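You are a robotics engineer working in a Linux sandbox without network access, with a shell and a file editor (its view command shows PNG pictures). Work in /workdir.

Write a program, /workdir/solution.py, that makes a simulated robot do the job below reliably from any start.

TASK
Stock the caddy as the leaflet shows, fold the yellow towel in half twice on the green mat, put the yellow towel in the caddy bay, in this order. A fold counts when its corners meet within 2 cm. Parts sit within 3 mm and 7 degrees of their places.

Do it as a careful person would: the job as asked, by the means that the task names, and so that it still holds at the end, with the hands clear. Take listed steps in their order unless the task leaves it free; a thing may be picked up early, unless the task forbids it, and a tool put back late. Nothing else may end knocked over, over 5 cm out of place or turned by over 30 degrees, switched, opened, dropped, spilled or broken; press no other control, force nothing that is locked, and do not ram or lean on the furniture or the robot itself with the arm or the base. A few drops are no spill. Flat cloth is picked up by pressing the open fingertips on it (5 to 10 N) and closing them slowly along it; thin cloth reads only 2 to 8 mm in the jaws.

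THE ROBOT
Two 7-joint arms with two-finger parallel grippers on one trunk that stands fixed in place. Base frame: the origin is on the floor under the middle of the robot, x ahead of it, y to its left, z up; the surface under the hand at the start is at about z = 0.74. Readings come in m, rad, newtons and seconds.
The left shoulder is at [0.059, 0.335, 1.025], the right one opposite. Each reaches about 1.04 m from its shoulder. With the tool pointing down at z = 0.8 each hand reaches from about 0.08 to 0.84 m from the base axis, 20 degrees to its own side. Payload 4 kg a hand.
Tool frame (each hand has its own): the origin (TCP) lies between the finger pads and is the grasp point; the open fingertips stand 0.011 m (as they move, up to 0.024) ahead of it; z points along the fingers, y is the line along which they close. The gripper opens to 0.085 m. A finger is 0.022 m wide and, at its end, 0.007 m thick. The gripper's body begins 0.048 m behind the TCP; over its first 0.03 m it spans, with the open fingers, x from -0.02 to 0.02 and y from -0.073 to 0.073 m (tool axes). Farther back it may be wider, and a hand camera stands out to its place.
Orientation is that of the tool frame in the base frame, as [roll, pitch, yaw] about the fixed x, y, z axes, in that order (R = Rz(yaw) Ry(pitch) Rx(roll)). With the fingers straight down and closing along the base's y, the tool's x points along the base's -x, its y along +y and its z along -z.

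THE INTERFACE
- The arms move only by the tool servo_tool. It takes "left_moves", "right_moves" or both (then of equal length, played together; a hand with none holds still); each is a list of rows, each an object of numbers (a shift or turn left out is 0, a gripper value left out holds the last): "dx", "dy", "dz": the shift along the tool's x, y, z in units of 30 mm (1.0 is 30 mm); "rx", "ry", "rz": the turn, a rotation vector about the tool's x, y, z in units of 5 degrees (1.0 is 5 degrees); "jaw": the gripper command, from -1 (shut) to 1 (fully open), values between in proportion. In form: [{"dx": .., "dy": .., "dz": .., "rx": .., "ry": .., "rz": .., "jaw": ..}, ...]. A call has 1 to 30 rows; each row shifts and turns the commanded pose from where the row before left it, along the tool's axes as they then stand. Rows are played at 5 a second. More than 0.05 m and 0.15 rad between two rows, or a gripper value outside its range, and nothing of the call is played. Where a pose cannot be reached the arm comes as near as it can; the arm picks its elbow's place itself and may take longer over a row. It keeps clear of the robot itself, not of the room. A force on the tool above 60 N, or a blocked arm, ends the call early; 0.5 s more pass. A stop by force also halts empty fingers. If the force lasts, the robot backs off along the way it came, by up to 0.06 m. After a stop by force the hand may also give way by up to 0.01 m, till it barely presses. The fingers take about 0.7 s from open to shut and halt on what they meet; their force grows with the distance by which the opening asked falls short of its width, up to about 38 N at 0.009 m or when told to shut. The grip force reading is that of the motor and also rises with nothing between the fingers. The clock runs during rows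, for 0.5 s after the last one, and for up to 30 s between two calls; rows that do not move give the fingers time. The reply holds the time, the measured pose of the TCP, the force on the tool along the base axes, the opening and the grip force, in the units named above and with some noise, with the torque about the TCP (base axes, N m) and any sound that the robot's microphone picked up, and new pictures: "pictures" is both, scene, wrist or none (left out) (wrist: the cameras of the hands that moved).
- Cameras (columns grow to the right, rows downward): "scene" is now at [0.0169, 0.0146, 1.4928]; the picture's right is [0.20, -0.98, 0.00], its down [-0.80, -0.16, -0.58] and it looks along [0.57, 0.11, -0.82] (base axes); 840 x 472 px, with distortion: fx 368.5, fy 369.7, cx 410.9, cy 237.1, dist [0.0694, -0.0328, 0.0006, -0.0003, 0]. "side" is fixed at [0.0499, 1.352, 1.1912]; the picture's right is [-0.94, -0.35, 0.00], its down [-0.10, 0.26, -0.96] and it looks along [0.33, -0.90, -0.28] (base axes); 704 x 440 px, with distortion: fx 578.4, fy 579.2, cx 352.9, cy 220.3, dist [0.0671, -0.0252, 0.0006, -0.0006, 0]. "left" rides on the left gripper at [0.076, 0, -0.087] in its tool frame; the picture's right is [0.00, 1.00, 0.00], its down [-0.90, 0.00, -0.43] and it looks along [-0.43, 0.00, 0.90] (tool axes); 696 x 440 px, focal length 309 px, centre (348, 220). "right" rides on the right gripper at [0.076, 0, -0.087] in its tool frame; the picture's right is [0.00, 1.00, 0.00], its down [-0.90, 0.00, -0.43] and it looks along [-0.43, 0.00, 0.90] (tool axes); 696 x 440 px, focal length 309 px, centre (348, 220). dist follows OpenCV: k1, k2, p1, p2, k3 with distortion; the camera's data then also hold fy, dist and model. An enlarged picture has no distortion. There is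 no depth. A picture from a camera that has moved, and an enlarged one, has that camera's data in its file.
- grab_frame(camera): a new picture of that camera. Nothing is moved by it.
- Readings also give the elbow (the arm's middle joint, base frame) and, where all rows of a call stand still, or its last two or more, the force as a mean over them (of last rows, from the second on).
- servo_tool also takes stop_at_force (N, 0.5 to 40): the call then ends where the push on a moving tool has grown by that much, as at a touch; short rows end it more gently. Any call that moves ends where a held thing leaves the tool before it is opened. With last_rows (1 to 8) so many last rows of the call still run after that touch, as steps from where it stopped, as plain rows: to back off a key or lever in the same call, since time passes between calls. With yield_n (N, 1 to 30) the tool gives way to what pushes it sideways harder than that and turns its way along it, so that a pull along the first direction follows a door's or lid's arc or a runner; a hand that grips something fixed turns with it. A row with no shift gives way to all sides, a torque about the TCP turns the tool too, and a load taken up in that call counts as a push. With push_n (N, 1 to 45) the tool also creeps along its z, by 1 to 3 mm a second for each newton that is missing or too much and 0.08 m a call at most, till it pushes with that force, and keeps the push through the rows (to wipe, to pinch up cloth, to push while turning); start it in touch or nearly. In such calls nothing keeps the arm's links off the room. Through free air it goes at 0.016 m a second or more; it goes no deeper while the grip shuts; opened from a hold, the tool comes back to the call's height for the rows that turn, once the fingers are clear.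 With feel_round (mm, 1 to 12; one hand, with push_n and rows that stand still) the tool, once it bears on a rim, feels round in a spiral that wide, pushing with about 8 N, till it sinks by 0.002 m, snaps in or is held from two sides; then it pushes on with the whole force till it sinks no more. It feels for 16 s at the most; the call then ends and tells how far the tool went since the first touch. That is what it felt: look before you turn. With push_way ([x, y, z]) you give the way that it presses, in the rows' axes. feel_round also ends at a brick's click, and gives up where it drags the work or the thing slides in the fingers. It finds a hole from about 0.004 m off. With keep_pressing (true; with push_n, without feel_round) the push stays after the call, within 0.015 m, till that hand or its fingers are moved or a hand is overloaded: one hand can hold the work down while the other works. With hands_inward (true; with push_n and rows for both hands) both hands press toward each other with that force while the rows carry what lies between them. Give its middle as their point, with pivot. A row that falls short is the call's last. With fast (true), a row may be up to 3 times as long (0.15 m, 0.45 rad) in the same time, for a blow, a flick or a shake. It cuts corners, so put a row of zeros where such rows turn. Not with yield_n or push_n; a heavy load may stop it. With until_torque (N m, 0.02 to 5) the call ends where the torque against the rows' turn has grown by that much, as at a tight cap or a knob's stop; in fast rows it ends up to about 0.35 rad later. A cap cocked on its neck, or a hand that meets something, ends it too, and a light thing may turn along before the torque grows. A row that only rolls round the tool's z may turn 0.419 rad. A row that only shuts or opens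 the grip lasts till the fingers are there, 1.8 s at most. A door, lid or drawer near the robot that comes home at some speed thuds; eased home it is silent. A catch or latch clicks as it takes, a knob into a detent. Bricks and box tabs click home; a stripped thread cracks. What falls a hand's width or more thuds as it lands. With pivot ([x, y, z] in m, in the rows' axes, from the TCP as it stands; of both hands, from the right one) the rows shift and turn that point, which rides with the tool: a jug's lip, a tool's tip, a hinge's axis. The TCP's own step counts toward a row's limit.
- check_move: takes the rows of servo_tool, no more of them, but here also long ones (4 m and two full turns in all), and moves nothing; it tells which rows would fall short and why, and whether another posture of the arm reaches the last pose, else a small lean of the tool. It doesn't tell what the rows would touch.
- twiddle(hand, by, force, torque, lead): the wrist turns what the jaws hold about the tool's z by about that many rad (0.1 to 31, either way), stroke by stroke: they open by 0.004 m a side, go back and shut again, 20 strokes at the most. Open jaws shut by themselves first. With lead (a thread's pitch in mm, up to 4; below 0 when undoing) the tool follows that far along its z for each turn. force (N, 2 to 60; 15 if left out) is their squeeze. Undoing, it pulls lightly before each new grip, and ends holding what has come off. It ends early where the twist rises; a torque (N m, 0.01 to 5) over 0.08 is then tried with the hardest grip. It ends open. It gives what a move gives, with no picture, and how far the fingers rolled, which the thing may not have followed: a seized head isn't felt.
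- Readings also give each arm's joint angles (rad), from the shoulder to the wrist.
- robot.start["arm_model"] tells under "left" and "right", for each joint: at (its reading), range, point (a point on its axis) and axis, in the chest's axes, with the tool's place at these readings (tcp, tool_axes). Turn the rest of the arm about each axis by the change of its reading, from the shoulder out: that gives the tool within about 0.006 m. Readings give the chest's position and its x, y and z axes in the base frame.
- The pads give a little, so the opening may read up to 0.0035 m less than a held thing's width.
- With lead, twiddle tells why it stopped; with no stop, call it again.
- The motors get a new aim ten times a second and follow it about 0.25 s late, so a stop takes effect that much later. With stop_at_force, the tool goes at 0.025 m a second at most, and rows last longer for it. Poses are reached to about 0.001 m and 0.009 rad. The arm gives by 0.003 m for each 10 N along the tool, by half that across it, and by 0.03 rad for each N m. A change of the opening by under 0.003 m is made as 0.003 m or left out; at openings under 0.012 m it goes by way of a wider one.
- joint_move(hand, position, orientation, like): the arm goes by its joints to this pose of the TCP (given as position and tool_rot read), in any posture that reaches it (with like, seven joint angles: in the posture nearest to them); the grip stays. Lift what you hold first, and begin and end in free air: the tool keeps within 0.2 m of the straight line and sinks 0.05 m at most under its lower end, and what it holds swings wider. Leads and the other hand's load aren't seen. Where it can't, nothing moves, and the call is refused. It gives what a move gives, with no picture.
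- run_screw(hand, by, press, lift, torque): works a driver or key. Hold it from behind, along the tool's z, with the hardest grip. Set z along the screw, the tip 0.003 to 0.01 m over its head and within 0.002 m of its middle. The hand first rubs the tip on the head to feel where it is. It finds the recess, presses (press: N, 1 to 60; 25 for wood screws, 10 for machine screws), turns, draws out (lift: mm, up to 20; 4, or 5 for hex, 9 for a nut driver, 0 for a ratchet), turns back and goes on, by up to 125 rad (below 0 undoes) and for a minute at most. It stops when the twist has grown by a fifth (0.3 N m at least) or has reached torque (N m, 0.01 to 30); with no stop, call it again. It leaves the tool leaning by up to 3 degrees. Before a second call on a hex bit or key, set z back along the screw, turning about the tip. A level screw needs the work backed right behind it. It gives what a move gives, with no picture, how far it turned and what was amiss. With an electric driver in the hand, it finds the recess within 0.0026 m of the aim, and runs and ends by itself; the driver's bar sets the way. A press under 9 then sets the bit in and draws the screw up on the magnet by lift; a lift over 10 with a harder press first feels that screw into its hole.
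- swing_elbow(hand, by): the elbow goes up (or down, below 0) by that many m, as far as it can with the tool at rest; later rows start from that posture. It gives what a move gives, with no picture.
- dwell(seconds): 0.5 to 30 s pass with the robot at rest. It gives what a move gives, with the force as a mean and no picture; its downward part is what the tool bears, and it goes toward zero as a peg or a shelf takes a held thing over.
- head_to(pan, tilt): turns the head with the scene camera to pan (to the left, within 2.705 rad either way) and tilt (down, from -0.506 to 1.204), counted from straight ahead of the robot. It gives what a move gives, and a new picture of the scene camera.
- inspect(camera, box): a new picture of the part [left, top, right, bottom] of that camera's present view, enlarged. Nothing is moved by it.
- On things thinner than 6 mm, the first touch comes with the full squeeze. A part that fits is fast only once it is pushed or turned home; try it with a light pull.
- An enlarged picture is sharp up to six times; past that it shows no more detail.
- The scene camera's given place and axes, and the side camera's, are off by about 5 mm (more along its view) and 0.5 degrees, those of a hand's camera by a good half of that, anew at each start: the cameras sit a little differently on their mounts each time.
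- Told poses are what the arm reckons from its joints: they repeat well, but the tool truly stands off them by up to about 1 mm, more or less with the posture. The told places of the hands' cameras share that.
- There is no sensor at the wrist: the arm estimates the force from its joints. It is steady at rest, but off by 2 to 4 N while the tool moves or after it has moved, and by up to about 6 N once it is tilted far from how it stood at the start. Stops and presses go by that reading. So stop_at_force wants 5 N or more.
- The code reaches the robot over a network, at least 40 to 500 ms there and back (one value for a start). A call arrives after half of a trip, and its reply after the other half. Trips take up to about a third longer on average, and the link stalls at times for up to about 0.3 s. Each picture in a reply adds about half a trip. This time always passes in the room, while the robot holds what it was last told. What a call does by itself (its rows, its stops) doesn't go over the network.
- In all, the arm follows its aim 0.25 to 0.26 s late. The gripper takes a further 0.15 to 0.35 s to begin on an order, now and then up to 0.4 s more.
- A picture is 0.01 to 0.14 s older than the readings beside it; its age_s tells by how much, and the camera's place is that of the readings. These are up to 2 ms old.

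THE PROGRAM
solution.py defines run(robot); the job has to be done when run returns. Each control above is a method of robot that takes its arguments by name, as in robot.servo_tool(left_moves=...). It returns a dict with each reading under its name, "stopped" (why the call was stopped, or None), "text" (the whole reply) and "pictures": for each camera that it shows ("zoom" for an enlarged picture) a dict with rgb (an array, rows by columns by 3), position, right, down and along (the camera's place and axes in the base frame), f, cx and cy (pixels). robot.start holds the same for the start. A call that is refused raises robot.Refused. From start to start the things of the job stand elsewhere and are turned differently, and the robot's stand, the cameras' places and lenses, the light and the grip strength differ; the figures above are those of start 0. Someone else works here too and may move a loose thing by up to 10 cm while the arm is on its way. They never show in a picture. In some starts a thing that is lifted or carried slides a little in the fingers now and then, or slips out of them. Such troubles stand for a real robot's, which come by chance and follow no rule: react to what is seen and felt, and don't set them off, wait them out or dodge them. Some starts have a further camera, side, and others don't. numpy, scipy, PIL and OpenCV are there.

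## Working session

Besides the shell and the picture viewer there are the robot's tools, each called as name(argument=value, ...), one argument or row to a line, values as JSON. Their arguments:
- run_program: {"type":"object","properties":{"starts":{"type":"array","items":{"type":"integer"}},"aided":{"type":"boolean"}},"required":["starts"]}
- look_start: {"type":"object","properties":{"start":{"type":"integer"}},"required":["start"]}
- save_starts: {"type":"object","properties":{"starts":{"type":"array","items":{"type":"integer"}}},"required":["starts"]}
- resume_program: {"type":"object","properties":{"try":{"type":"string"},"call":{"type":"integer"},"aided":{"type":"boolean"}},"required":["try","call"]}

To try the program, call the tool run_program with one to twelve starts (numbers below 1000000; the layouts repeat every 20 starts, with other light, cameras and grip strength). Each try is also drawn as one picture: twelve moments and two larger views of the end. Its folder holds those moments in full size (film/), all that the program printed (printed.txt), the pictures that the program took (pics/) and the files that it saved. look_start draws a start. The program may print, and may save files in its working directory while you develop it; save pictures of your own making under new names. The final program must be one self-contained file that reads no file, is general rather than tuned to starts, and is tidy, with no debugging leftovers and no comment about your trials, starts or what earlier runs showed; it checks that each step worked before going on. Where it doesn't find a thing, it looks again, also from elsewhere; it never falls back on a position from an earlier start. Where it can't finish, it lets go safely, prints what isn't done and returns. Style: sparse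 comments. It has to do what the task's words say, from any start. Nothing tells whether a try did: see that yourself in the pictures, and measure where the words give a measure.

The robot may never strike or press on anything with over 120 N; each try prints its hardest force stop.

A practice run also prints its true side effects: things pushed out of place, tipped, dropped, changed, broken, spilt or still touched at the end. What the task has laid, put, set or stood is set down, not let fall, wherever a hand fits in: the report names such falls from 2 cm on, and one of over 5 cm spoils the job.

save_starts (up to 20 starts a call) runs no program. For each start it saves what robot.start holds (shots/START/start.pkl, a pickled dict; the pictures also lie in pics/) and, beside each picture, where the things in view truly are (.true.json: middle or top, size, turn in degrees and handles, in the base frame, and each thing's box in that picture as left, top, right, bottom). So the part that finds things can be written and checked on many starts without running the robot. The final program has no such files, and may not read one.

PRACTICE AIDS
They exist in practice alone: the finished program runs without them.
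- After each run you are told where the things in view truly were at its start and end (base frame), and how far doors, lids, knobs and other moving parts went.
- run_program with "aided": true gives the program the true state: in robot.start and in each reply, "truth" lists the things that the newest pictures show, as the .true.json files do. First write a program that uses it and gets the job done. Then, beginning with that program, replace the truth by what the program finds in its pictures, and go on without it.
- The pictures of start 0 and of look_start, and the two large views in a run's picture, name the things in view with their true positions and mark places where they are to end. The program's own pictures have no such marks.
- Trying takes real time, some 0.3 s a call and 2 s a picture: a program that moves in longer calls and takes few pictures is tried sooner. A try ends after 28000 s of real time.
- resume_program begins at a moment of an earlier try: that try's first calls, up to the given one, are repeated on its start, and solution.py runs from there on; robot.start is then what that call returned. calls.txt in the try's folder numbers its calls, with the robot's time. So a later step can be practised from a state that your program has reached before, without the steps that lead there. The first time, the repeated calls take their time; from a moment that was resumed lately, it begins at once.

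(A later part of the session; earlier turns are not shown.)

```bash
cd /workdir && wc -l src/*.py exp/dbg.py && cat mk2.sh mk3.sh mk4.sh && cat src/base.py
```

```text
  263 src/base.py
   99 src/caddy.py
  186 src/cloth.py
  130 src/parts.py
   54 src/see.py
  268 src/shop.py
  710 src/towel.py
  199 exp/dbg.py
 1909 total
cd /workdir; ./mk.sh src/base.py src/see.py src/caddy.py src/parts.py src/cloth.py src/shop.py src/towel.py exp/dbg.py "$@"
#!/bin/sh
# mk3.sh RUN exp.py
L=$(grep "^cal" runs/$1/log.txt | head -1 | sed -e 's/^cal //' -e 's/\] \[/], [/g')
{ echo; echo; echo "CAL = ($L)"; cat exp/res.py "$2"; } > tmp/_x.py && ./mk2.sh tmp/_x.py
#!/bin/sh
# mk4.sh exp.py "dict"
{ echo; echo; echo "POINTS = $(cat exp/points.json)"; echo "V = dict($2)"; cat exp/res2.py "$1"; } > tmp/_x.py && ./mk2.sh tmp/_x.py
import copy
import functools
import itertools

import cv2
import numpy as np
from scipy import ndimage
from scipy.optimize import least_squares
from scipy.spatial.transform import Rotation as Rot

HANDS = ("left", "right")
DOWN = np.diag([-1.0, 1.0, -1.0])
MAX_OPEN = 0.085
UP = np.array([0.0, 0.0, 1.0])
SHOULDER = {"left": np.array([0.059, 0.335, 1.025]), "right": np.array([0.059, -0.335, 1.025])}
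ROLL_SIGN = {"left": -1, "right": 1}
UPPER_ARM, FOREARM, WRIST_TO_TCP = 0.421, 0.314, 0.31


def unit(v):
    v = np.asarray(v, float)
    return v / (np.linalg.norm(v) + 1e-12)


def norm(v):
    return float(np.linalg.norm(v))


def wrap(a):
    return (a + np.pi) % (2 * np.pi) - np.pi


def heading(a):
    return np.array([np.cos(a), np.sin(a)])


def bearing(v):
    return float(np.arctan2(v[1], v[0]))


def at(xy, z):
    return np.array([xy[0], xy[1], z], float)


def turn(axis, angle):
    return Rot.from_rotvec(unit(axis) * angle).as_matrix()


def down(yaw, lean=(0.0, 0.0)):
    """Fingers down, leaning toward the level vector lean by its length; at yaw 0 the camera is on the robot's side."""
    return Rot.from_rotvec([lean[1], -lean[0], 0.0]).as_matrix() @ turn(UP, yaw) @ DOWN


def yaw_lean(R):
    lean = unit(R[:2, 2]) * np.arccos(np.clip(-R[2, 2], -1, 1))
    upright = Rot.from_rotvec([lean[1], -lean[0], 0.0]).as_matrix().T @ R
    return float(np.arctan2(-upright[0, 1], upright[1, 1])), lean


def outward(hand, p):
    return bearing(np.asarray(p)[:2] - SHOULDER[hand][:2])


def elbow_and_wrist(hand, p, R):
    wrist = p - WRIST_TO_TCP * R[:, 2]
    v = wrist - SHOULDER[hand]
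    d = norm(v)
    slope = np.arcsin(v[2] / d) + np.arccos(np.clip((d * d + UPPER_ARM ** 2 - FOREARM ** 2) / (2 * d * UPPER_ARM), -1, 1))
    return SHOULDER[hand] + UPPER_ARM * at(unit(v[:2]) * np.cos(slope), np.sin(slope)), wrist


def in_reach(hand, p, R, margin=0.03):
    elbow, wrist = elbow_and_wrist(hand, p, R)
    return 0.27 < norm(wrist - SHOULDER[hand]) < UPPER_ARM + FOREARM - margin and unit(wrist - elbow) @ R[:, 2] > np.cos(1.9)


def arm_balls(hand, p, R):
    elbow, wrist = elbow_and_wrist(hand, p, R)
    return np.c_[np.r_[np.linspace(SHOULDER[hand], elbow, 6), np.linspace(elbow, wrist, 5)], np.linspace(0.1, 0.06, 11)]


def reaching(hand, p, yaw, lean=(0.0, 0.0)):
    """This orientation, leaning outward or inward by as much as it takes to reach p."""
    for extra in sorted(np.arange(-1.2, 1.2, 0.04), key=abs):
        R = down(yaw, np.asarray(lean) + extra * heading(outward(hand, p)))
        if in_reach(hand, np.asarray(p, float), R):
            return R
    return down(yaw, lean)


def tip(w):
    """How far the fingertips stand ahead of the TCP at this opening."""
    return 0.011 + 0.055 * (np.sqrt(1 - ((w / 2 - 0.005) / 0.057) ** 2) - 0.753)


def hand_balls(p, R, w):
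    """Fingers, gripper, cameras and wrist as rows of centre and radius; the fingers come first."""
    balls = [(0, s * (w / 2 + 0.004), z, 0.012) for z in (0.005, -0.012) for s in (-1, 1)]
    for s in (-1, 1):
        balls += [(0, s * (w / 2 + 0.008), -0.03, 0.017), (0, s * (w / 4 + 0.034), -0.06, 0.02), (0.055, s * 0.028, -0.152, 0.025)]
    balls += [(0, 0, -0.09, 0.04), (0, 0, -0.13, 0.042), (0, 0, -0.18, 0.042), (0, 0, -0.24, 0.055), (0, 0, -0.31, 0.07)]
    balls = np.array(balls + [(0.076, 0, -0.1, 0.02)])
    return np.c_[p + balls[:, :3] @ R.T, balls[:, 3]]


def gap_to_posts(balls, posts):
    """The least distance to upright cylinders given as rows of x, y, radius, top."""
    if not len(posts):
        return 1.0
    posts = np.asarray(posts, float)
    aside = np.linalg.norm(balls[:, None, :2] - posts[:, :2], axis=-1) - posts[:, 2]
    above = balls[:, None, 2] - posts[:, 3]
    return float((np.hypot(np.maximum(aside, 0), np.maximum(above, 0)) - balls[:, None, 3]).min())


def gap_between(a, b):
    return float((np.linalg.norm(a[:, None, :3] - b[:, :3], axis=-1) - a[:, None, 3] - b[:, 3]).min())


def roll(hand, p, yaw):
    """The last joint's turn from its natural place; its stops lie near half a turn either way."""
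    return wrap(yaw - outward(hand, p) - np.pi)


def unwound(hand, p, R):
    """A pose as position, yaw and lean, with the yaw counted so that the last joint never has to pass its stop."""
    yaw, lean = yaw_lean(R)
    return np.r_[p, outward(hand, p) + (yaw - outward(hand, p)) % (2 * np.pi), lean]


def eye_pose(hand, target, yaw, distance, ahead=0.03):
    """A pose within reach from which the hand's camera has the target in view."""
    for lean in sorted(np.arange(-0.8, 1.2, 0.04), key=abs):
        R = down(yaw, lean * heading(outward(hand, target)))
        p = target - R @ [ahead, 0, distance]
        if in_reach(hand, p, R):
            break
    return p, R


class View:
    """A picture with its camera."""

    def __init__(self, pic):
        self.rgb = np.ascontiguousarray(pic["rgb"])
        self.pos = np.array(pic["position"], float)
        u, _, vt = np.linalg.svd(np.array([pic["right"], pic["down"], pic["along"]], float).T)
        self.R = u @ vt
        self.K = np.array([[pic["f"], 0, pic["cx"]], [0, pic.get("fy", pic["f"]), pic["cy"]], [0, 0, 1]], float)
        self.dist = np.array(pic.get("dist", np.zeros(5)), float)

    def corrected(self, error):
        view = copy.copy(self)
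        view.pos, view.R = self.pos + self.R @ error[:3], self.R @ Rot.from_rotvec(error[3:]).as_matrix()
        return view

    def project(self, points):
        c = (np.asarray(points, float) - self.pos) @ self.R
        z = np.maximum(c[..., 2], 1e-3)
        x, y = c[..., 0] / z, c[..., 1] / z
        if self.dist.any():
            k1, k2, p1, p2, k3 = self.dist
            r2 = x * x + y * y
            q = np.minimum(r2, 2.5)
            s = 1 + q * (k1 + q * (k2 + q * k3))
            x, y = x * s + 2 * p1 * x * y + p2 * (r2 + 2 * x * x), y * s + p1 * (r2 + 2 * y * y) + 2 * p2 * x * y
        return np.stack([self.K[0, 0] * x + self.K[0, 2], self.K[1, 1] * y + self.K[1, 2]], -1)

    def rays(self, pixels):
        px = np.asarray(pixels, float)
        n = cv2.undistortPoints(px.reshape(-1, 1, 2), self.K, self.dist).reshape(-1, 2)
        d = np.c_[n, np.ones(len(n))] @ self.R.T
        return (d / np.linalg.norm(d, axis=1, keepdims=True)).reshape(px.shape[:-1] + (3,))

    def on_level(self, pixels, z):
        d = self.rays(pixels)
        return self.pos + d * ((z - self.pos[2]) / d[..., 2:3])

    def sample(self, points, image=None):
        px = self.project(points).astype(np.float32)
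        return cv2.remap(self.rgb if image is None else image, px[..., 0], px[..., 1], cv2.INTER_LINEAR)


class Body:
    """The robot with its last readings."""

    def __init__(self, robot):
        self.robot = robot
        self.state = {}
        self.note(robot.start)
        self.jaw = {h: 2 * min(self.width(h), MAX_OPEN) / MAX_OPEN - 1 for h in HANDS}

    def note(self, reply):
        self.state.update(reply)
        return reply

    def pos(self, hand):
        return np.array(self.state[hand + "_position"], float)

    def rot(self, hand):
        return Rot.from_euler("xyz", self.state[hand + "_tool_rot"]).as_matrix()

    def width(self, hand):
        return self.state[hand + "_gripper_width"]

    def force(self, hand):
        return np.array(self.state[hand + "_force"], float)

    def joints(self, hand):
        return np.array(self.state[hand + "_joint angles"], float)

    def leaning(self, hand, p):
        """The pose at p with the hand turned as it is, as far as that is in reach."""
        return p, reaching(hand, p, *yaw_lean(self.rot(hand)))

    def rows(self, paths, speed=0.2, spin=0.7):
        """Rows through each hand's waypoints (position, orientation, opening); None keeps a value."""
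        now = {}
        for h in paths:
            yaw, lean = yaw_lean(self.rot(h))
            by_joint = np.pi + ROLL_SIGN[h] * self.joints(h)[6] + outward(h, self.pos(h))
            now[h] = np.r_[self.pos(h), by_joint + wrap(yaw - by_joint), lean, self.jaw[h]]
        out = {h: [] for h in paths}
        for points in zip(*paths.values()):
            goal, n = {}, 1.0
            for h, point in zip(paths, points):
                p, R, w = (tuple(point) + (None, None))[:3]
                g = goal[h] = now[h].copy()
                if p is not None:
                    g[:3] = p
                if R is not None:
                    g[:6] = unwound(h, g[:3], R)
                if w is not None:
                    g[6] = np.clip(2 * w / MAX_OPEN - 1, -1, 1)
                d = g - now[h]
                n = max(n, 5 * norm(d[:3]) / speed, 5 * (abs(d[3]) + norm(d[4:6])) / spin)
            for h in paths:
                line = np.linspace(now[h], goal[h], int(np.ceil(n - 1e-6)) + 1)
                for a, b in zip(line, line[1:]):
                    Ra, Rb = down(a[3], a[4:6]), down(b[3], b[4:6])
                    step = np.r_[Ra.T @ (b - a)[:3] / 0.03, Rot.from_matrix(Ra.T @ Rb).as_rotvec(degrees=True) / 5, b[6]]
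                    out[h].append(dict(zip(("dx", "dy", "dz", "rx", "ry", "rz", "jaw"), map(float, step))))
            now = goal
        return out

    def play(self, rows, pictures=None, **options):
        n = len(next(iter(rows.values())))
        for i in range(0, n, 30):
            call = {h + "_moves": r[i:i + 30] for h, r in rows.items()}
            if pictures and i + 30 >= n:
                call["pictures"] = pictures
            reply = self.note(self.robot.servo_tool(**call, **options))
            for h, r in rows.items():
                self.jaw[h] = r[i:i + 30][-1]["jaw"]
            if reply["stopped"]:
                break
        return reply

    def go(self, paths, speed=0.2, spin=0.7, **options):
        return self.play(self.rows(paths, speed, spin), **options)

    def move(self, hand, p=None, R=None, w=None, **options):
        return self.go({hand: [(p, R, w)]}, **options)
```

```bash
cd /workdir && cat src/towel.py
```

```text
X, Y = np.eye(2)
SHUT_TIP = 0.024
BITE = 0.042
LEANS = sorted((l for l in np.mgrid[-1.12:1.13:0.07, -1.12:1.13:0.07].reshape(2, -1).T if norm(l) < 1.13), key=norm)
SIDE_LEANS = np.array([0, 0.05, -0.05, 0.1, -0.1, 0.15, -0.15, 0.2, -0.2, 0.3, -0.3, 0.45, -0.45, 0.6, -0.6, 0.8, -0.8])


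class Lost(Exception):
    """The towel left a hand, or the hands could not follow."""


class Grip:
    """A pinch with one fingertip set down at xy and the other w farther along closing.

    Level fingertips on the cloth take the top layer alone. Tilted, the first one ploughs in from outside an edge and takes every layer.
    """

    def __init__(self, xy, closing, w, tilt=0.0):
        self.xy, self.closing, self.w, self.tilt = xy, closing, w, tilt

    def pose(self):
        R = down(self.yaw, self.tilt * self.closing + self.side * heading(self.yaw))
        across = R[:, 1] * np.sign(R[:2, 1] @ self.closing)
        return at(self.xy, MAT + 0.0065 * self.tilt + 0.011 * abs(np.sin(self.side))) + self.w / 2 * across - tip(self.w) * R[:, 2], R

    def heeled(self, w, height, dip=0.004):
        """The pose at opening w with the second fingertip at this height, and the first one lower by up to dip."""
        R = down(self.yaw, dip / (w + 0.007) * self.closing + self.side * heading(self.yaw))
        across = R[:, 1] * np.sign(R[:2, 1] @ self.closing)
        return at(self.xy + self.w * self.closing, MAT + height + 0.011 * abs(np.sin(self.side))) - w / 2 * across - tip(w) * R[:, 2], R

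    def ways(self, hand, posts, swing=0.0, cost=0.0, side_cost=1.0):
        """Copies for each yaw and side lean in which the hand can pinch so and then turn by swing."""
        found = []
        for yaw in bearing(self.closing) + np.array([1, -1]) * np.pi / 2:
            r = roll(hand, self.xy, yaw)
            if abs(r) > 2.7 or abs(r + swing) > 2.7 - 0.3 * min(abs(swing), 1):
                continue
            for side in SIDE_LEANS:
                way = copy.copy(self)
                way.yaw, way.side, way.cost = yaw, side, cost + side_cost * abs(side) + 0.02 * abs(r) + max(0, abs(r) - 2.4)
                p, R = way.pose()
                if in_reach(hand, p, R, 0.02) and in_reach(hand, p + 0.07 * UP, R, 0.02) and gap_to_posts(hand_balls(p, R, self.w), posts) > 0.005:
                    way.balls = np.r_[hand_balls(p, R, self.w), arm_balls(hand, p, R)]
                    found.append(way)
        return found


def best_pair(lefts, rights, gap=0.025):
    """The cheapest grips that keep the two arms apart, and their cost."""
    for f, g in sorted(itertools.product(lefts, rights), key=lambda t: t[0].cost + t[1].cost)[:2000]:
        if gap_between(f.balls, g.balls) > gap:
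            return {"left": f, "right": g}, f.cost + g.cost
    return None, np.inf


def foot(cloth, grip, tip_xy):
    """Where the first fingertip goes for a grip at this tip of the outline."""
    if grip.tilt:
        return cloth.edge_before(tip_xy + 0.014 * grip.inward, grip.closing) - 0.005 * grip.closing
    return cloth.foothold(tip_xy, grip.closing, grip.w) - grip.w / 2 * grip.closing


def tip_grips(cloth, i, closing, slack, on_top, hand, posts, swing=0.0):
    """Ways to pinch point i of the outline, closing up to slack off this direction."""
    found = []
    for off in np.radians(np.arange(-90, 91, 15)):
        grip = Grip(None, heading(bearing(closing) + off), BITE, 0.0 if on_top else 0.06)
        if abs(off) < slack and grip.closing @ cloth.inward(i) > 0.3:
            grip.tip, grip.inward = cloth.rim[i], cloth.inward(i)
            grip.xy = foot(cloth, grip, grip.tip)
            found += grip.ways(hand, posts, swing, 0.5 * abs(off), 0.4 if on_top else 1.0)
    return found


def posture(hand, xy, height, yaw, posts, lean=(0.0, 0.0)):
    """The pose with the shut fingertips here, leaning by as little as reach and the things on the table ask."""
    for extra in LEANS + LEANS[:1]:
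        R = down(yaw, extra + lean)
        p = at(xy, MAT + height + 0.011 * np.sin(norm(extra))) - SHUT_TIP * R[:, 2]
        if in_reach(hand, p, R) and gap_to_posts(hand_balls(p, R, 0.02)[4:], posts) > 0.012:
            break
    return p, R


class Bar:
    """Both hands with the towel between them, as the ends of a level bar that points from the right hand to the left."""

    def __init__(self, job):
        self.job, self.posts, self.tilt = job, job.posts(), 0.0
        self.measure()
        self.yaws = {h: yaw_lean(job.rot(h))[0] - self.angle for h in HANDS}

    def measure(self):
        left, right = (self.job.fingertips(h)[:2] for h in HANDS)
        self.middle, self.length, self.angle = (left + right) / 2, norm(left - right), bearing(left - right)

    def poses(self, xy, height, angle, length, tilt):
        for apart, way in itertools.product(np.arange(0, 0.6, 0.05), (unit(heading(angle) + Y), Y)):
            poses = {h: posture(h, xy + s * length / 2 * heading(angle), height, self.yaws[h] + angle, self.posts, tilt * left_of(heading(angle)) - s * apart * way)
                     for h, s in zip(HANDS, (1, -1))}
            self.clear = all(gap_between(*(np.r_[hand_balls(p + z * UP, R, 0.02), arm_balls(h, p + z * UP, R)] for h, (p, R) in poses.items())) > gap
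                             for z, gap in ((0, 0.02), (0.05, 0.01)))
            if self.clear:
                break
        return poses

    def go(self, *stops, angle=None, length=None, tilt=None, speed=0.12, strict=True, **options):
        """Through these stops, each a middle and a height over the mat; angle, length and the hands' tilt change on the way to the first."""
        self.measure()
        now = np.r_[self.middle, self.job.fingertips("left")[2] - MAT, self.angle, self.length, self.tilt]
        angle, length, self.tilt = self.angle + (0 if angle is None else wrap(angle - self.angle)), length or self.length, tilt or self.tilt
        steps = []
        for xy, height in stops:
            goal = np.r_[xy, height, angle, length, self.tilt]
            n = int(max(norm((goal - now)[:3]) / 0.1, norm((goal - now)[3:]) / 0.3)) + 1
            steps += [self.poses(q[:2], *q[2:]) for q in np.linspace(now, goal, n + 1)[1:]]
            now = goal
        self.job.go({h: [s[h] for s in steps] for h in HANDS}, speed, **options)
        self.measure()
        short = not options and max(norm(self.job.pos(h) - steps[-1][h][0]) for h in HANDS) > 0.01
        if strict and (short or not all(map(self.job.holds_cloth, HANDS))):
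            log("LOST", short, [self.job.width(h) for h in HANDS], [(mm(self.job.pos(h)), mm(self.job.pos(h) - steps[-1][h][0]), self.job.force(h), yaw_lean(steps[-1][h][1]), yaw_lean(self.job.rot(h))) for h in HANDS], self.job.state["text"][:200])
            raise Lost

    def lay(self, end, way, drop, graze, low, angle, speed=0.08, strict=True, tilt=None, sink=0.022):
        """Draws the cloth, which hangs by drop, down along way until the fingertips are at end; first its tail skims along for graze."""
        for graze in np.linspace(graze, min(graze, 0.09), 5):
            start = end - (drop - sink + graze) * way
            self.poses(start, drop + 0.006, angle, self.length, tilt or 0.0)
            if self.clear:
                break
        self.go((start, drop + 0.03), angle=angle, tilt=tilt, speed=speed + 0.02, strict=strict)
        self.go((start, drop + 0.006), (start + graze * way, drop - sink), (end - 0.03 * way, low + 0.022), (end, low), speed=speed, strict=strict)


class Spreader(Bench):
    """Gets the towel to lie flat on the mat."""

    def fingertips(self, hand):
        return self.pos(hand) + SHUT_TIP * self.rot(hand)[:, 2]

    def holds_cloth(self, hand):
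        return self.jaw[hand] < -0.99 and self.width(hand) > 0.0003

    def aside(self, hand):
        p = np.array([min(self.mat[0], 0.45), self.mat[1] + 0.45 * np.sign(SHOULDER[hand][1]), 1.05])
        return p, down(outward(hand, p) + np.pi)

    def make_room(self, hand):
        other = HANDS[hand == "left"]
        if norm(self.pos(other) - self.aside(other)[0]) > 0.02:
            self.go({other: [self.leaning(other, at(self.pos(other), max(self.pos(other)[2], 0.96))), self.aside(other)]}, speed=0.24)

    def survey_towel(self, middle):
        way = heading(outward("left", middle))
        if min(self.pos(h)[2] for h in HANDS) < 0.9:
            self.rise(HANDS)
        self.go({"left": [(at(middle - 0.125 * way, 1.16), down(bearing(-way), 0.42 * way), MAX_OPEN)], "right": [(*self.aside("right"), 0.04)]}, speed=0.24)
        self.view = self.look("left")
        self.green = mat_colour(self.view, self.mat, self.green)
        return self.cloth_in(self.view, Plan(middle, 0.36, 0.0015, MAT + 0.003))

    def look_in_bay(self):
        bay = at(placed(self.caddy, BAY), FLOOR)
        self.park("right")
        self.fly("left", *eye_pose("left", bay, outward("left", bay) + np.pi, 0.3, -0.06), MAX_OPEN)
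        self.view = self.look("left")
        return self.cloth_in(self.view, Plan(bay, 0.2, 0.001, MAT + 0.006))

    def find_towel(self):
        """Looks in the caddy and round the mat."""
        for shift in (None, (0, 0), (0, 0.2), (0.1, 0), (-0.1, 0)):
            cloth = self.look_in_bay() if shift is None else self.survey_towel(self.mat + shift)
            if cloth.area > 0.1 * AREA:
                return cloth
        raise Unfinished("the towel was not found")

    def cloth_in(self, view, plan, within=True):
        return Cloth(yellow(view, plan, self.mat, mat_colour(view, self.mat, self.green), within), plan)

    def close_look(self, hand, xy, half):
        return self.cloth_in(self.look(hand), Plan(xy, half, 0.001, MAT + 0.002))

    def layers(self, hand, view, xy, across=(0, 0)):
        """The outlines of the whole towel and of its top layer near xy, from an enlarged part of this view; across narrows it to a lane."""
        size = np.array(view.rgb.shape[1::-1])
        half = np.clip(0.085 * view.K[0, 0] / norm(view.pos - at(xy, MAT)) / size[0], 1 / 12, 0.49) * size
        middle = np.clip(view.project(at(xy, MAT)), half, size - half)
        box = [int(v) for v in np.r_[middle - half, middle + half]]
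        zoomed = View(self.note(self.robot.inspect(camera=hand, box=box))["pictures"]["zoom"]).corrected(self.mount[hand])
        plan = Plan(xy, 0.065, 0.0005, MAT + 0.004)
        whole = self.cloth_in(zoomed, plan, np.abs((plan.points[..., :2] - xy) @ across) < 0.019)
        top = whole.found and top_layer(zoomed, whole)
        layer_picture(self, zoomed, whole, top)
        if not (top and top.found):
            raise Lost
        return whole, top

    def hover(self, grips, w=None):
        poses = {h: grip.pose() for h, grip in grips.items()}
        high = {h: at(p[:2] + 0.06 * (len(grips) - 1) * np.sign(SHOULDER[h][1]) * Y, 0.95) for h, (p, R) in poses.items()}
        self.go({h: [(high[h], reaching(h, high[h], *yaw_lean(R)), w or grips[h].w), (p + 0.07 * UP, R)] for h, (p, R) in poses.items()}, speed=0.22)
        if max(norm(self.pos(h) - p - 0.07 * UP) for h, (p, R) in poses.items()) > 0.006:
            log("NOT THERE")
            raise Lost

    def gather(self, grips, to=0.014):
        """Presses the fingertips down and draws the cloth up into a ridge between them."""
        poses = {h: grip.pose() for h, grip in grips.items()}
        if self.go({h: [(p + 0.03 * UP, R), (p + 0.007 * UP,)] for h, (p, R) in poses.items()}, speed=0.1)["stopped"]:
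            raise Lost
        rows = {}
        for h, grip in grips.items():
            shift = bool(grip.tilt) * (grip.w - to) / 2 * grip.closing
            step = dict(zip(("dx", "dy", "dz"), poses[h][1].T @ at(shift, 0) / 5 / 0.03))
            rows[h] = [{"jaw": self.jaw[h]}] * 4 + [dict(step, jaw=2 * w / MAX_OPEN - 1) for w in np.linspace(grip.w, to, 6)[1:]]
        self.play(rows, push_n=6 if any(grip.tilt for grip in grips.values()) else 7)
        log("   down", [round(1000 * (self.fingertips(h)[2] - MAT), 1) for h in grips], [round(self.force(h)[2], 1) for h in grips], [grips[h].side for h in grips])

    def nip(self, grips):
        self.go({h: [(self.pos(h) + z / 1000 * UP, None, 0.0) for z in (1, 1.5, 2, 2.5, 3, 3.5, 4, 6, 12, 20, 28)] for h in grips})
        self.check_hold(grips)

    def check_hold(self, grips):
        log("   pinched", [self.width(h) for h in grips])
        if not all(map(self.holds_cloth, grips)):
            self.go({h: [(self.pos(h) - 0.02 * UP,)] for h in grips}, speed=0.1)
            self.let_go({h: -grip.closing for h, grip in grips.items()}, 0.02, 0.03)
            raise Lost

    def pinch(self, grips):
        self.gather(grips)
        self.nip(grips)

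    def pinch_tips(self, grips, peel=False):
        self.hover(grips)
        for h, grip in grips.items():
            close = self.layers(h, self.look(h), grip.tip + 0.02 * grip.inward)[1] if peel else self.close_look(h, grip.tip, 0.1)
            found = [xy for xy in (close.farthest(-grip.inward, grip.tip, reach) for reach in (0.02, 0.05)) if xy is not None]
            if not found:
                log("NO TIP")
                self.let_go_at.append(grip.tip)
                raise Lost
            grip.xy = foot(close, grip, found[-1 if peel else 0])
        self.pinch(grips)

    def rise(self, hands):
        self.go({h: [self.leaning(h, at(self.pos(h)[:2] + k * np.sign(SHOULDER[h][1]) * Y, max(self.pos(h)[2], z))) for k, z in ((0.015, 0.88), (0.06, 0.96))] for h in hands})

    def let_go(self, ways, w, sweep):
        """Opens toward each hand's way and strokes on along it, so that the pinched ridge lies down flat."""
        start = {h: self.pos(h) for h in ways}
        self.go({h: [(start[h] + at(way * w * k / 4, 0), None, w * k / 2) for k in (1, 2)] + [(None,)] * 2 for h, way in ways.items()})
        self.go({h: [self.leaning(h, start[h] + at(way * (w / 2 + k * sweep), z)) for k, z in ((1, 0), (1.3, 0.05))] for h, way in ways.items()}, speed=0.06)
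        self.let_go_at = [p[:2] for p in start.values()]
        self.rise(ways)

    def shake_out(self, cloth, on_top, way=None):
        """Hangs the towel from one outlying point and draws it down across the mat, which leaves a corner at its tail."""
        tips = sorted(cloth.tips(), key=lambda t: -0.05 * t[1] - norm(cloth.rim[t[0]] - cloth.centre) - self.dice.normal(0, 0.01))
        tips = tips if way is None else [(np.argmax(cloth.rim @ way), 1.0)] + tips
        posts = self.posts()
        for i, _ in tips:
            grips = tip_grips(cloth, i, cloth.inward(i), 1.2, on_top, "left", posts)
            if grips:
                break
        else:
            raise Unfinished("the towel is out of reach")
        grip = min(grips, key=lambda g: g.cost)
        drawing("it%02d" % self.round, self.view, cloth, [grip.tip])
        if grip.tip[1] < self.mat[1] - 0.17:
            self.park("right")
        self.pinch_tips({"left": grip})
        self.trail("left")

    def trail(self, hand):
        """Lifts what this hand holds and draws it down across the mat."""
< truncated lines 281-457 >
...sing))
        ahead, behind = (cloth.reach(edge, s * grip.closing, np.outer(np.linspace(0.012, 0.05, 8), inward)) for s in (1, -1))
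        middle = edge + inset * inward + (ahead - behind + max(length - ahead - behind, 0) * grip.closing[0]) / 2 * grip.closing
        log("   centre", hand, "moved", mm([(middle - xy) @ grip.closing, (middle - xy) @ inward]), "edge", mm(ahead + behind))
        if abs((middle - xy) @ grip.closing) > 0.025 or norm(middle - xy) > 0.045:
            raise Lost
        grip.xy = middle + (shift - grip.w / 2) * grip.closing

    def pinch_line(self, grips):
        """A hand that stays empty tries again while the other holds on."""
        empty = grips
        for _ in range(3):
            self.gather(empty)
            self.go({h: [(self.pos(h) + z / 1000 * UP, None, 0.0) for z in (1, 1.5, 2, 2.5, 3, 3.5, 4, 4)] for h in empty})
            log("   pinched line", [self.width(h) for h in grips])
            empty = {h: grip for h, grip in grips.items() if not self.holds_cloth(h)}
            if not empty:
                return
            self.unpinch(empty)
        if len(empty) < len(grips):
            self.unpinch(set(grips) - set(empty))
        raise Lost

    def first_fold(self, cloth):
        grips = self.line_grips(cloth.quad())
        self.hover(grips)
        length = max(SIDES, key=lambda side: abs(side - norm(grips["left"].xy - grips["right"].xy) - 0.042))
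        for h, s in zip(HANDS, (-1, 1)):
            self.centre_grip(h, grips[h], 0.021, s * left_of(grips[h].closing), length)
        aims(self, grips)
        self.pinch_line(grips)
        bar, drop = Bar(self), length / 2 - 0.017
        end = np.array([max(self.mat[0] - 0.125, 0.42), self.mat[1] - 0.036])
        # Turned so, the next fold line runs between the two arms.
        way = -heading(0.75 * bearing(end - 0.06 * X))
        bar.go((bar.middle, drop + 0.03), speed=0.1)
        bar.lay(end, way, drop, 0.15, 0.008, bearing(-left_of(way)), sink=0.035)
        self.let_go({h: way for h in HANDS}, 0.016, 0.025)
        gaps(self, "fold1", -way, left_of(-way), True)

    def scatter(self, corner, u, v):
        """How far apart the layers' corners show, at a corner of the outline whose sides face u and v."""
        way = unit(u + v)
        whole, top = self.layers("left", self.view, corner - 0.03 * way)
        tips = [whole.farthest(unit(way + k * (u - v))) for k in (0.35, 0, -0.35)]
        inset = sum(a * bare(whole, top, tips[1], a, np.outer(np.linspace(0.02, 0.05, 7), -b), 70) for a, b in ((u, v), (v, u)))
        points = np.array(tips + [min(top.farthest(way) + 0.002 * way, tips[1] - inset, key=lambda p: p @ way) + 0.002 * way])
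        log("   scatter", mm(np.linalg.norm(points[:, None] - points, axis=-1).max()), "top", mm((points[3] - tips[1]) @ np.c_[u, v]), "tips", mm(norm(tips[0] - tips[2])), "tip", mm((tips[1] - corner) @ np.c_[u, v]))
        return max(np.linalg.norm(points[:, None] - points, axis=-1).max(), norm(corner - tips[1]) - 0.005)

    def is_halved(self, cloth):
        a, b, c, d = facing(cloth.quad(), X)
        out, slack = unit(a + b - c - d), self.slack()
        return all(self.scatter(p, out, unit(p - q)) < 0.0135 + slack for p, q in ((a, b), (b, a)))

    def is_quartered(self, cloth, limit):
        """The corners lie far and to the left; where the upper half hides the lower one's, the outline is too deep or too wide."""
        a, b, c, d = facing(cloth.quad(), Y)
        out, side = unit(a + b - c - d), unit(a + d - b - c)
        if cloth.box()[0] < 0.14 or cloth.box()[1] > 0.2:
            return False
        span = lambda way, lanes: sum(cloth.reach(cloth.centre, s * way, lanes) for s in (1, -1))
        lanes = np.linspace(0.04, 0.06, 5)
        flare = span(side, np.outer(lanes, out)) - span(side, np.outer(lanes, -out))
        excess = span(out, np.outer(lanes, side)) - self.depth - 0.005
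        log("   square", mm(cloth.box()), "flare", mm(flare), "excess", mm(excess), "near", mm(span(out, np.outer(lanes, -side)) - self.depth - 0.005))
        return max(self.scatter(a, out, side), flare + 0.003, 2 * abs(excess)) < limit + self.slack()

    def ruck(self, grip, start, end):
        """With the right hand's near fingertip standing on the cloth, the far one moves the top layer from one opening to another."""
        level = self.pos("right") - grip.heeled(start, 0, 0)[0]
        widths = np.linspace(start, end, max(1, int(abs(end - start) / 0.0035)) + 1)[1:]
        self.go({"right": [(grip.heeled(w, 0, 0)[0] + level, None, w) for w in widths] + [(None,)]}, push_n=7)

    def pinch_beneath(self, grips, far, out):
        """The right hand draws the top layer back from the open edge, and the left one pinches the strip that this bares."""
        left, right, along = grips["left"], grips["right"], left_of(out)

        def edge_and_strip():
            whole, top = self.layers("left", view, far - 0.02 * out, along)
            lanes = np.outer(np.linspace(-0.01, 0.01, 5), along)
            return whole.reach(far - 0.04 * out, out, lanes) - 0.04, bare(whole, top, far - 0.04 * out, out, lanes, 50)

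        self.go({"left": [(left.pose()[0] + 0.03 * UP,)], "right": [(right.pose()[0] + 0.009 * UP,)]}, speed=0.1)
        self.go({"right": [(None,)] * 5}, push_n=7)
        view, drawn, most = self.look("left"), 0.0, right.w - 0.018
        first, strip = now, _ = edge_and_strip()
        log("   edge", mm([first, strip]))
        while drawn < most - 0.003 and (V["bare"] + first - now - drawn > 0.002 or strip < 0.005):
            more = min(max(V["bare"] + first - now - drawn, 0.006), most - drawn)
            self.ruck(right, right.w - drawn, right.w - drawn - more)
            drawn, (now, strip) = drawn + more, edge_and_strip()
            log("   edge", mm([now, strip, drawn]), mm(self.pos("right") - right.pose()[0]), self.force("right"), self.width("right"))
        zoom(self, "left", "zh%02d_1" % self.round)
        zoom(self, "right", "zh%02d_1r" % self.round, (0, 0, 696, 440))
        gaps(self, "drawn", out, along, True)
        left.xy = far + (now + 0.011 - V["bite"]) * out - left.w / 2 * along
        self.gather({"left": left})
        self.go({"left": [(self.pos("left") + z / 1000 * UP, None, 0.0) for z in (1, 1.5, 2, 2.5, 3, 3.5, 4, 4)]})
        zoom(self, "left", "zh%02d_3" % self.round, (0, 0, 696, 440))
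        log("   width", self.width("left"))
        self.ruck(right, right.w - drawn, right.w)
        self.move("right", self.pos("right") + 0.03 * UP, speed=0.1)
        if not self.holds_cloth("left"):
            self.unpinch(["left"])
            raise Lost

    def second_fold(self, cloth):
        """A pinch takes one layer alone; with the lower one held, the top one rides on it."""
        a, b, c, d = facing(cloth.quad(), X)
        out = unit(a + b - c - d)
        along, posts = left_of(out), self.posts()

        def middle(xy, way):
            ahead, behind = (cloth.reach(xy, s * along, np.outer(np.linspace(0.012, 0.05, 8), -way)) for s in (1, -1))
            xy = xy + (ahead - behind) / 2 * along
            return xy + way * cloth.reach(xy, way, np.outer(np.linspace(-0.008, 0.008, 3), along)), ahead + behind

        def across(xy):
            return Grip(xy - 0.022 * along, along, 0.044)

        (far, length), (near, _) = middle((a + b) / 2, out), middle((c + d) / 2, -out)
        # Carrying draws the upper half back, so it is left a little longer.
        far, hold = far - V["over"] * along, np.clip(norm(far - near) - 0.1, 0.054, 0.068)
        lefts = [g for g in across(far + 0.004 * out).ways("left", posts) if g.side * heading(g.yaw) @ out > 0.04]
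        rights = Grip(near + hold * out, -out, min(hold - 0.012, 0.05)).ways("right", posts)
        grips = best_pair(lefts, rights, 0.03)[0] or best_pair(lefts, rights, 0.02)[0]
        right = grips and best_pair([grips["left"]], across(near + V["inset"] * out).ways("right", posts), 0.03)[0]
        if not right:
            log("NO GRIPS")
            raise Lost
        right = right["right"]
        log("   strip", [(round(g.yaw, 2), g.side) for g in (*grips.values(), right)])
        self.hover(grips)
        aims(self, grips)
        self.pinch_beneath(grips, far, out)
        gaps(self, "back", out, along, True)
        p, R = right.pose()
        self.go({"right": [(at(near - 0.035 * out, p[2] + 0.04),), (p + at(-0.05 * out, 0.05), R, right.w), (p + 0.05 * UP,)]}, speed=0.12)
        self.centre_grip("right", right, V["inset"], out, shift=-V["over"])
        self.pinch_line({"right": right})
        zoom(self, "right", "zh%02d_c" % self.round, (0, 0, 696, 440))
        gaps(self, "both", out, along, True)
        self.depth = length / 2
        bar, drop = Bar(self), self.depth - 0.017
        angle = bar.angle - bearing(out)
        bar.go((bar.middle, drop + 0.03), speed=0.1)
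        log("   widths", [self.width(h) for h in HANDS])
        gaps(self, "hanging", out, along, True)
        bar.lay(np.array([bar.middle[0] + 0.01, self.mat[1] - 0.14]), -Y, drop, V["graze"], 0.011, angle, sink=V["sink"])
        gaps(self, "laid", Y, X, True)
        self.let_go({h: -Y for h in HANDS}, 0.016, V["sweep"])
        gaps(self, "fold2", Y, X, True)

    def clamp(self, grips, lift=12, dip=0.004):
        """The inner fingertip holds the layers down while the outer one ploughs in under their edge."""
        self.go({h: [g.heeled(g.w, z, dip) for z in (0.025, 0.009)] for h, g in grips.items()}, speed=0.1)
        self.go({h: [(*g.heeled(g.w, 0.009, dip), g.w)] * 5 for h, g in grips.items()}, push_n=6)
        rest = {h: self.pos(h)[2] - g.heeled(g.w, 0, dip)[0][2] for h, g in grips.items()}
        paths = {h: [(*g.heeled(w, rest[h], dip * min(1, 0.35 + w / 0.06)), w) for w in np.linspace(g.w, 0.014, 8)[1:]] for h, g in grips.items()}
        self.go(paths, push_n=6)
        log("   rest", [(round(1000 * rest[h], 1), round(1000 * (self.pos(h)[2] - g.heeled(0.014, 0, 0.58 * dip)[0][2]), 1), round(self.force(h)[2], 1)) for h, g in grips.items()])
        steps = ((0, 0.5), (2, 1), (4, 1.5), (4, 1.5), (4, 2), (4, 2), (4, lift / 2), (4, lift))
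        self.go({h: [(self.pos(h) + at(k * g.closing, z) / 1000, None, 0.0) for k, z in steps] for h, g in grips.items()})
        self.check_hold(grips)

    def take_square(self, cloth):
        """Grips the folded towel near both ends of its closed edge, which faces the caddy."""
        quad, lanes = cloth.quad(), np.linspace(-0.01, 0.01, 3)
        k = np.argmin((quad + np.roll(quad, -1, 0))[:, 1])
        along = unit(quad[(k + 1) % 4] - quad[k])
        inward = left_of(along)
        front = cloth.centre - (cloth.reach(cloth.centre, -inward, np.outer(lanes, along)) - 0.025) * inward

        def toe(cloth, hand):
            side = along if hand == "left" else -along
            xy = front + side * (cloth.reach(front, side, np.outer(lanes, inward)) - 0.02)
            return xy - inward * (cloth.reach(xy, -inward, np.outer(0.7 * lanes, along)) + 0.007)

        ways = [[g for g in Grip(toe(cloth, h), inward, 0.034, 0.22).ways(h, self.posts()) if abs(roll(h, placed(self.caddy, BAY - 0.06), g.yaw)) < 2.65] for h in HANDS]
        grips = best_pair(*ways, 0.03)[0] or best_pair(*ways, 0.015)[0]
        if not grips:
            raise Lost
        log("   take", [(round(g.yaw, 2), g.side) for g in grips.values()])
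        self.hover(grips)
        for h, grip in grips.items():
            close = self.cloth_in(self.look(h), Plan(cloth.centre, 0.14, 0.001, MAT + 0.006))
            if not close.found or norm(toe(close, h) - grip.xy) > 0.02:
                raise Lost
            log("   toe moved", mm([(toe(close, h) - grip.xy) @ inward, (toe(close, h) - grip.xy) @ along]))
            grip.xy = toe(close, h)
        self.clamp(grips, 4, 0.0055)

    def carry(self, cloth):
        """Draws the folded towel over the caddy's wall into the bay; its tail never hangs free, which would shift the layers."""
        self.sight_caddy("left")
        self.take_square(self.survey_towel(self.mat))
        gaps(self, "clamped", Y, X, True)
        zoom(self, "left", "zc%02d" % self.round)
        bar = Bar(self)
        stops = [(placed(self.caddy, BAY + (-0.002, y)), height) for y, height in ((0.19, 0.045), (0.14, 0.072), (0.09, 0.075), (0.0, 0.055), (-0.055, 0.016))]
        bar.go(*stops[:3], angle=self.caddy[2], speed=0.07)
        gaps(self, "over", Y, X, True)
        bar.go(*stops[3:], speed=0.07)
        gaps(self, "down", Y, X, True)
        self.let_go({h: -left_of(heading(self.caddy[2])) for h in HANDS}, 0.02, 0.0)

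    def lies_in_bay(self, cloth):
        drawing("it%02db" % self.round, self.view, cloth)
        gaps(self, "in bay", Y, X)
        return (np.abs(local(self.caddy, cloth.rim) - BAY) < BAY_HALF + 0.004).all() and self.is_quartered(cloth, 0.019)

    def slack(self):
        return min(0.001 * max(self.unfoldings - 2, 0), 0.005)

    def is_flat(self, cloth):
        short, stray = cloth.flaws()
        ease = min(0.0005 * max(self.flips - 4, 0), 0.003)
        return cloth.area > (0.985 - 3 * ease) * AREA and short.max() < 0.0095 + ease and stray < 0.013 + ease

    def next_step(self, cloth):
        """Takes the towel on the mat one step further from what it looks like now."""
        width, length = cloth.box()
        if self.folds == 1 and not (0.145 < width < 0.19 and 0.285 < length < 0.36):
            self.folds = 0
        self.tries += 1
        if self.tries < 4 and (self.is_flat, self.is_halved, lambda c: self.is_quartered(c, 0.017))[self.folds](cloth):
            (self.first_fold, self.second_fold, self.carry)[self.folds](cloth)
            self.folds, self.flips, self.tries = min(self.folds + 1, 2), 0, self.tries * (self.folds == 2)
            return
        folds, self.folds, self.tries = self.folds, 0, 0
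        self.unfoldings += folds > 0
        if folds or cloth.area < 0.92 * AREA or not self.smooth(cloth):
            self.flatten(cloth, folds)

    def fold(self):
        self.dice, self.let_go_at, self.laid, self.ironed, self.green = np.random.default_rng(0), [], X, [], None
        self.folds = self.flips = self.tries = self.unfoldings = 0
        for self.round in range(ROUNDS):
            try:
                cloth = self.survey_towel(self.mat)
                if cloth.area > 0.1 * AREA and (np.abs(cloth.centre - self.mat) < MAT_HALF + 0.02).all():
                    if progress(self, cloth):
                        return
                    self.next_step(cloth)
                    continue
                cloth = self.find_towel()
                if self.folds == 2 and self.lies_in_bay(cloth):
                    return
                self.unfoldings, self.folds, self.tries = self.unfoldings + (self.folds > 0), 0, 0
                self.fetch(cloth)
            except Lost:
                self.recover()
        raise Unfinished("the towel would not fold")
```

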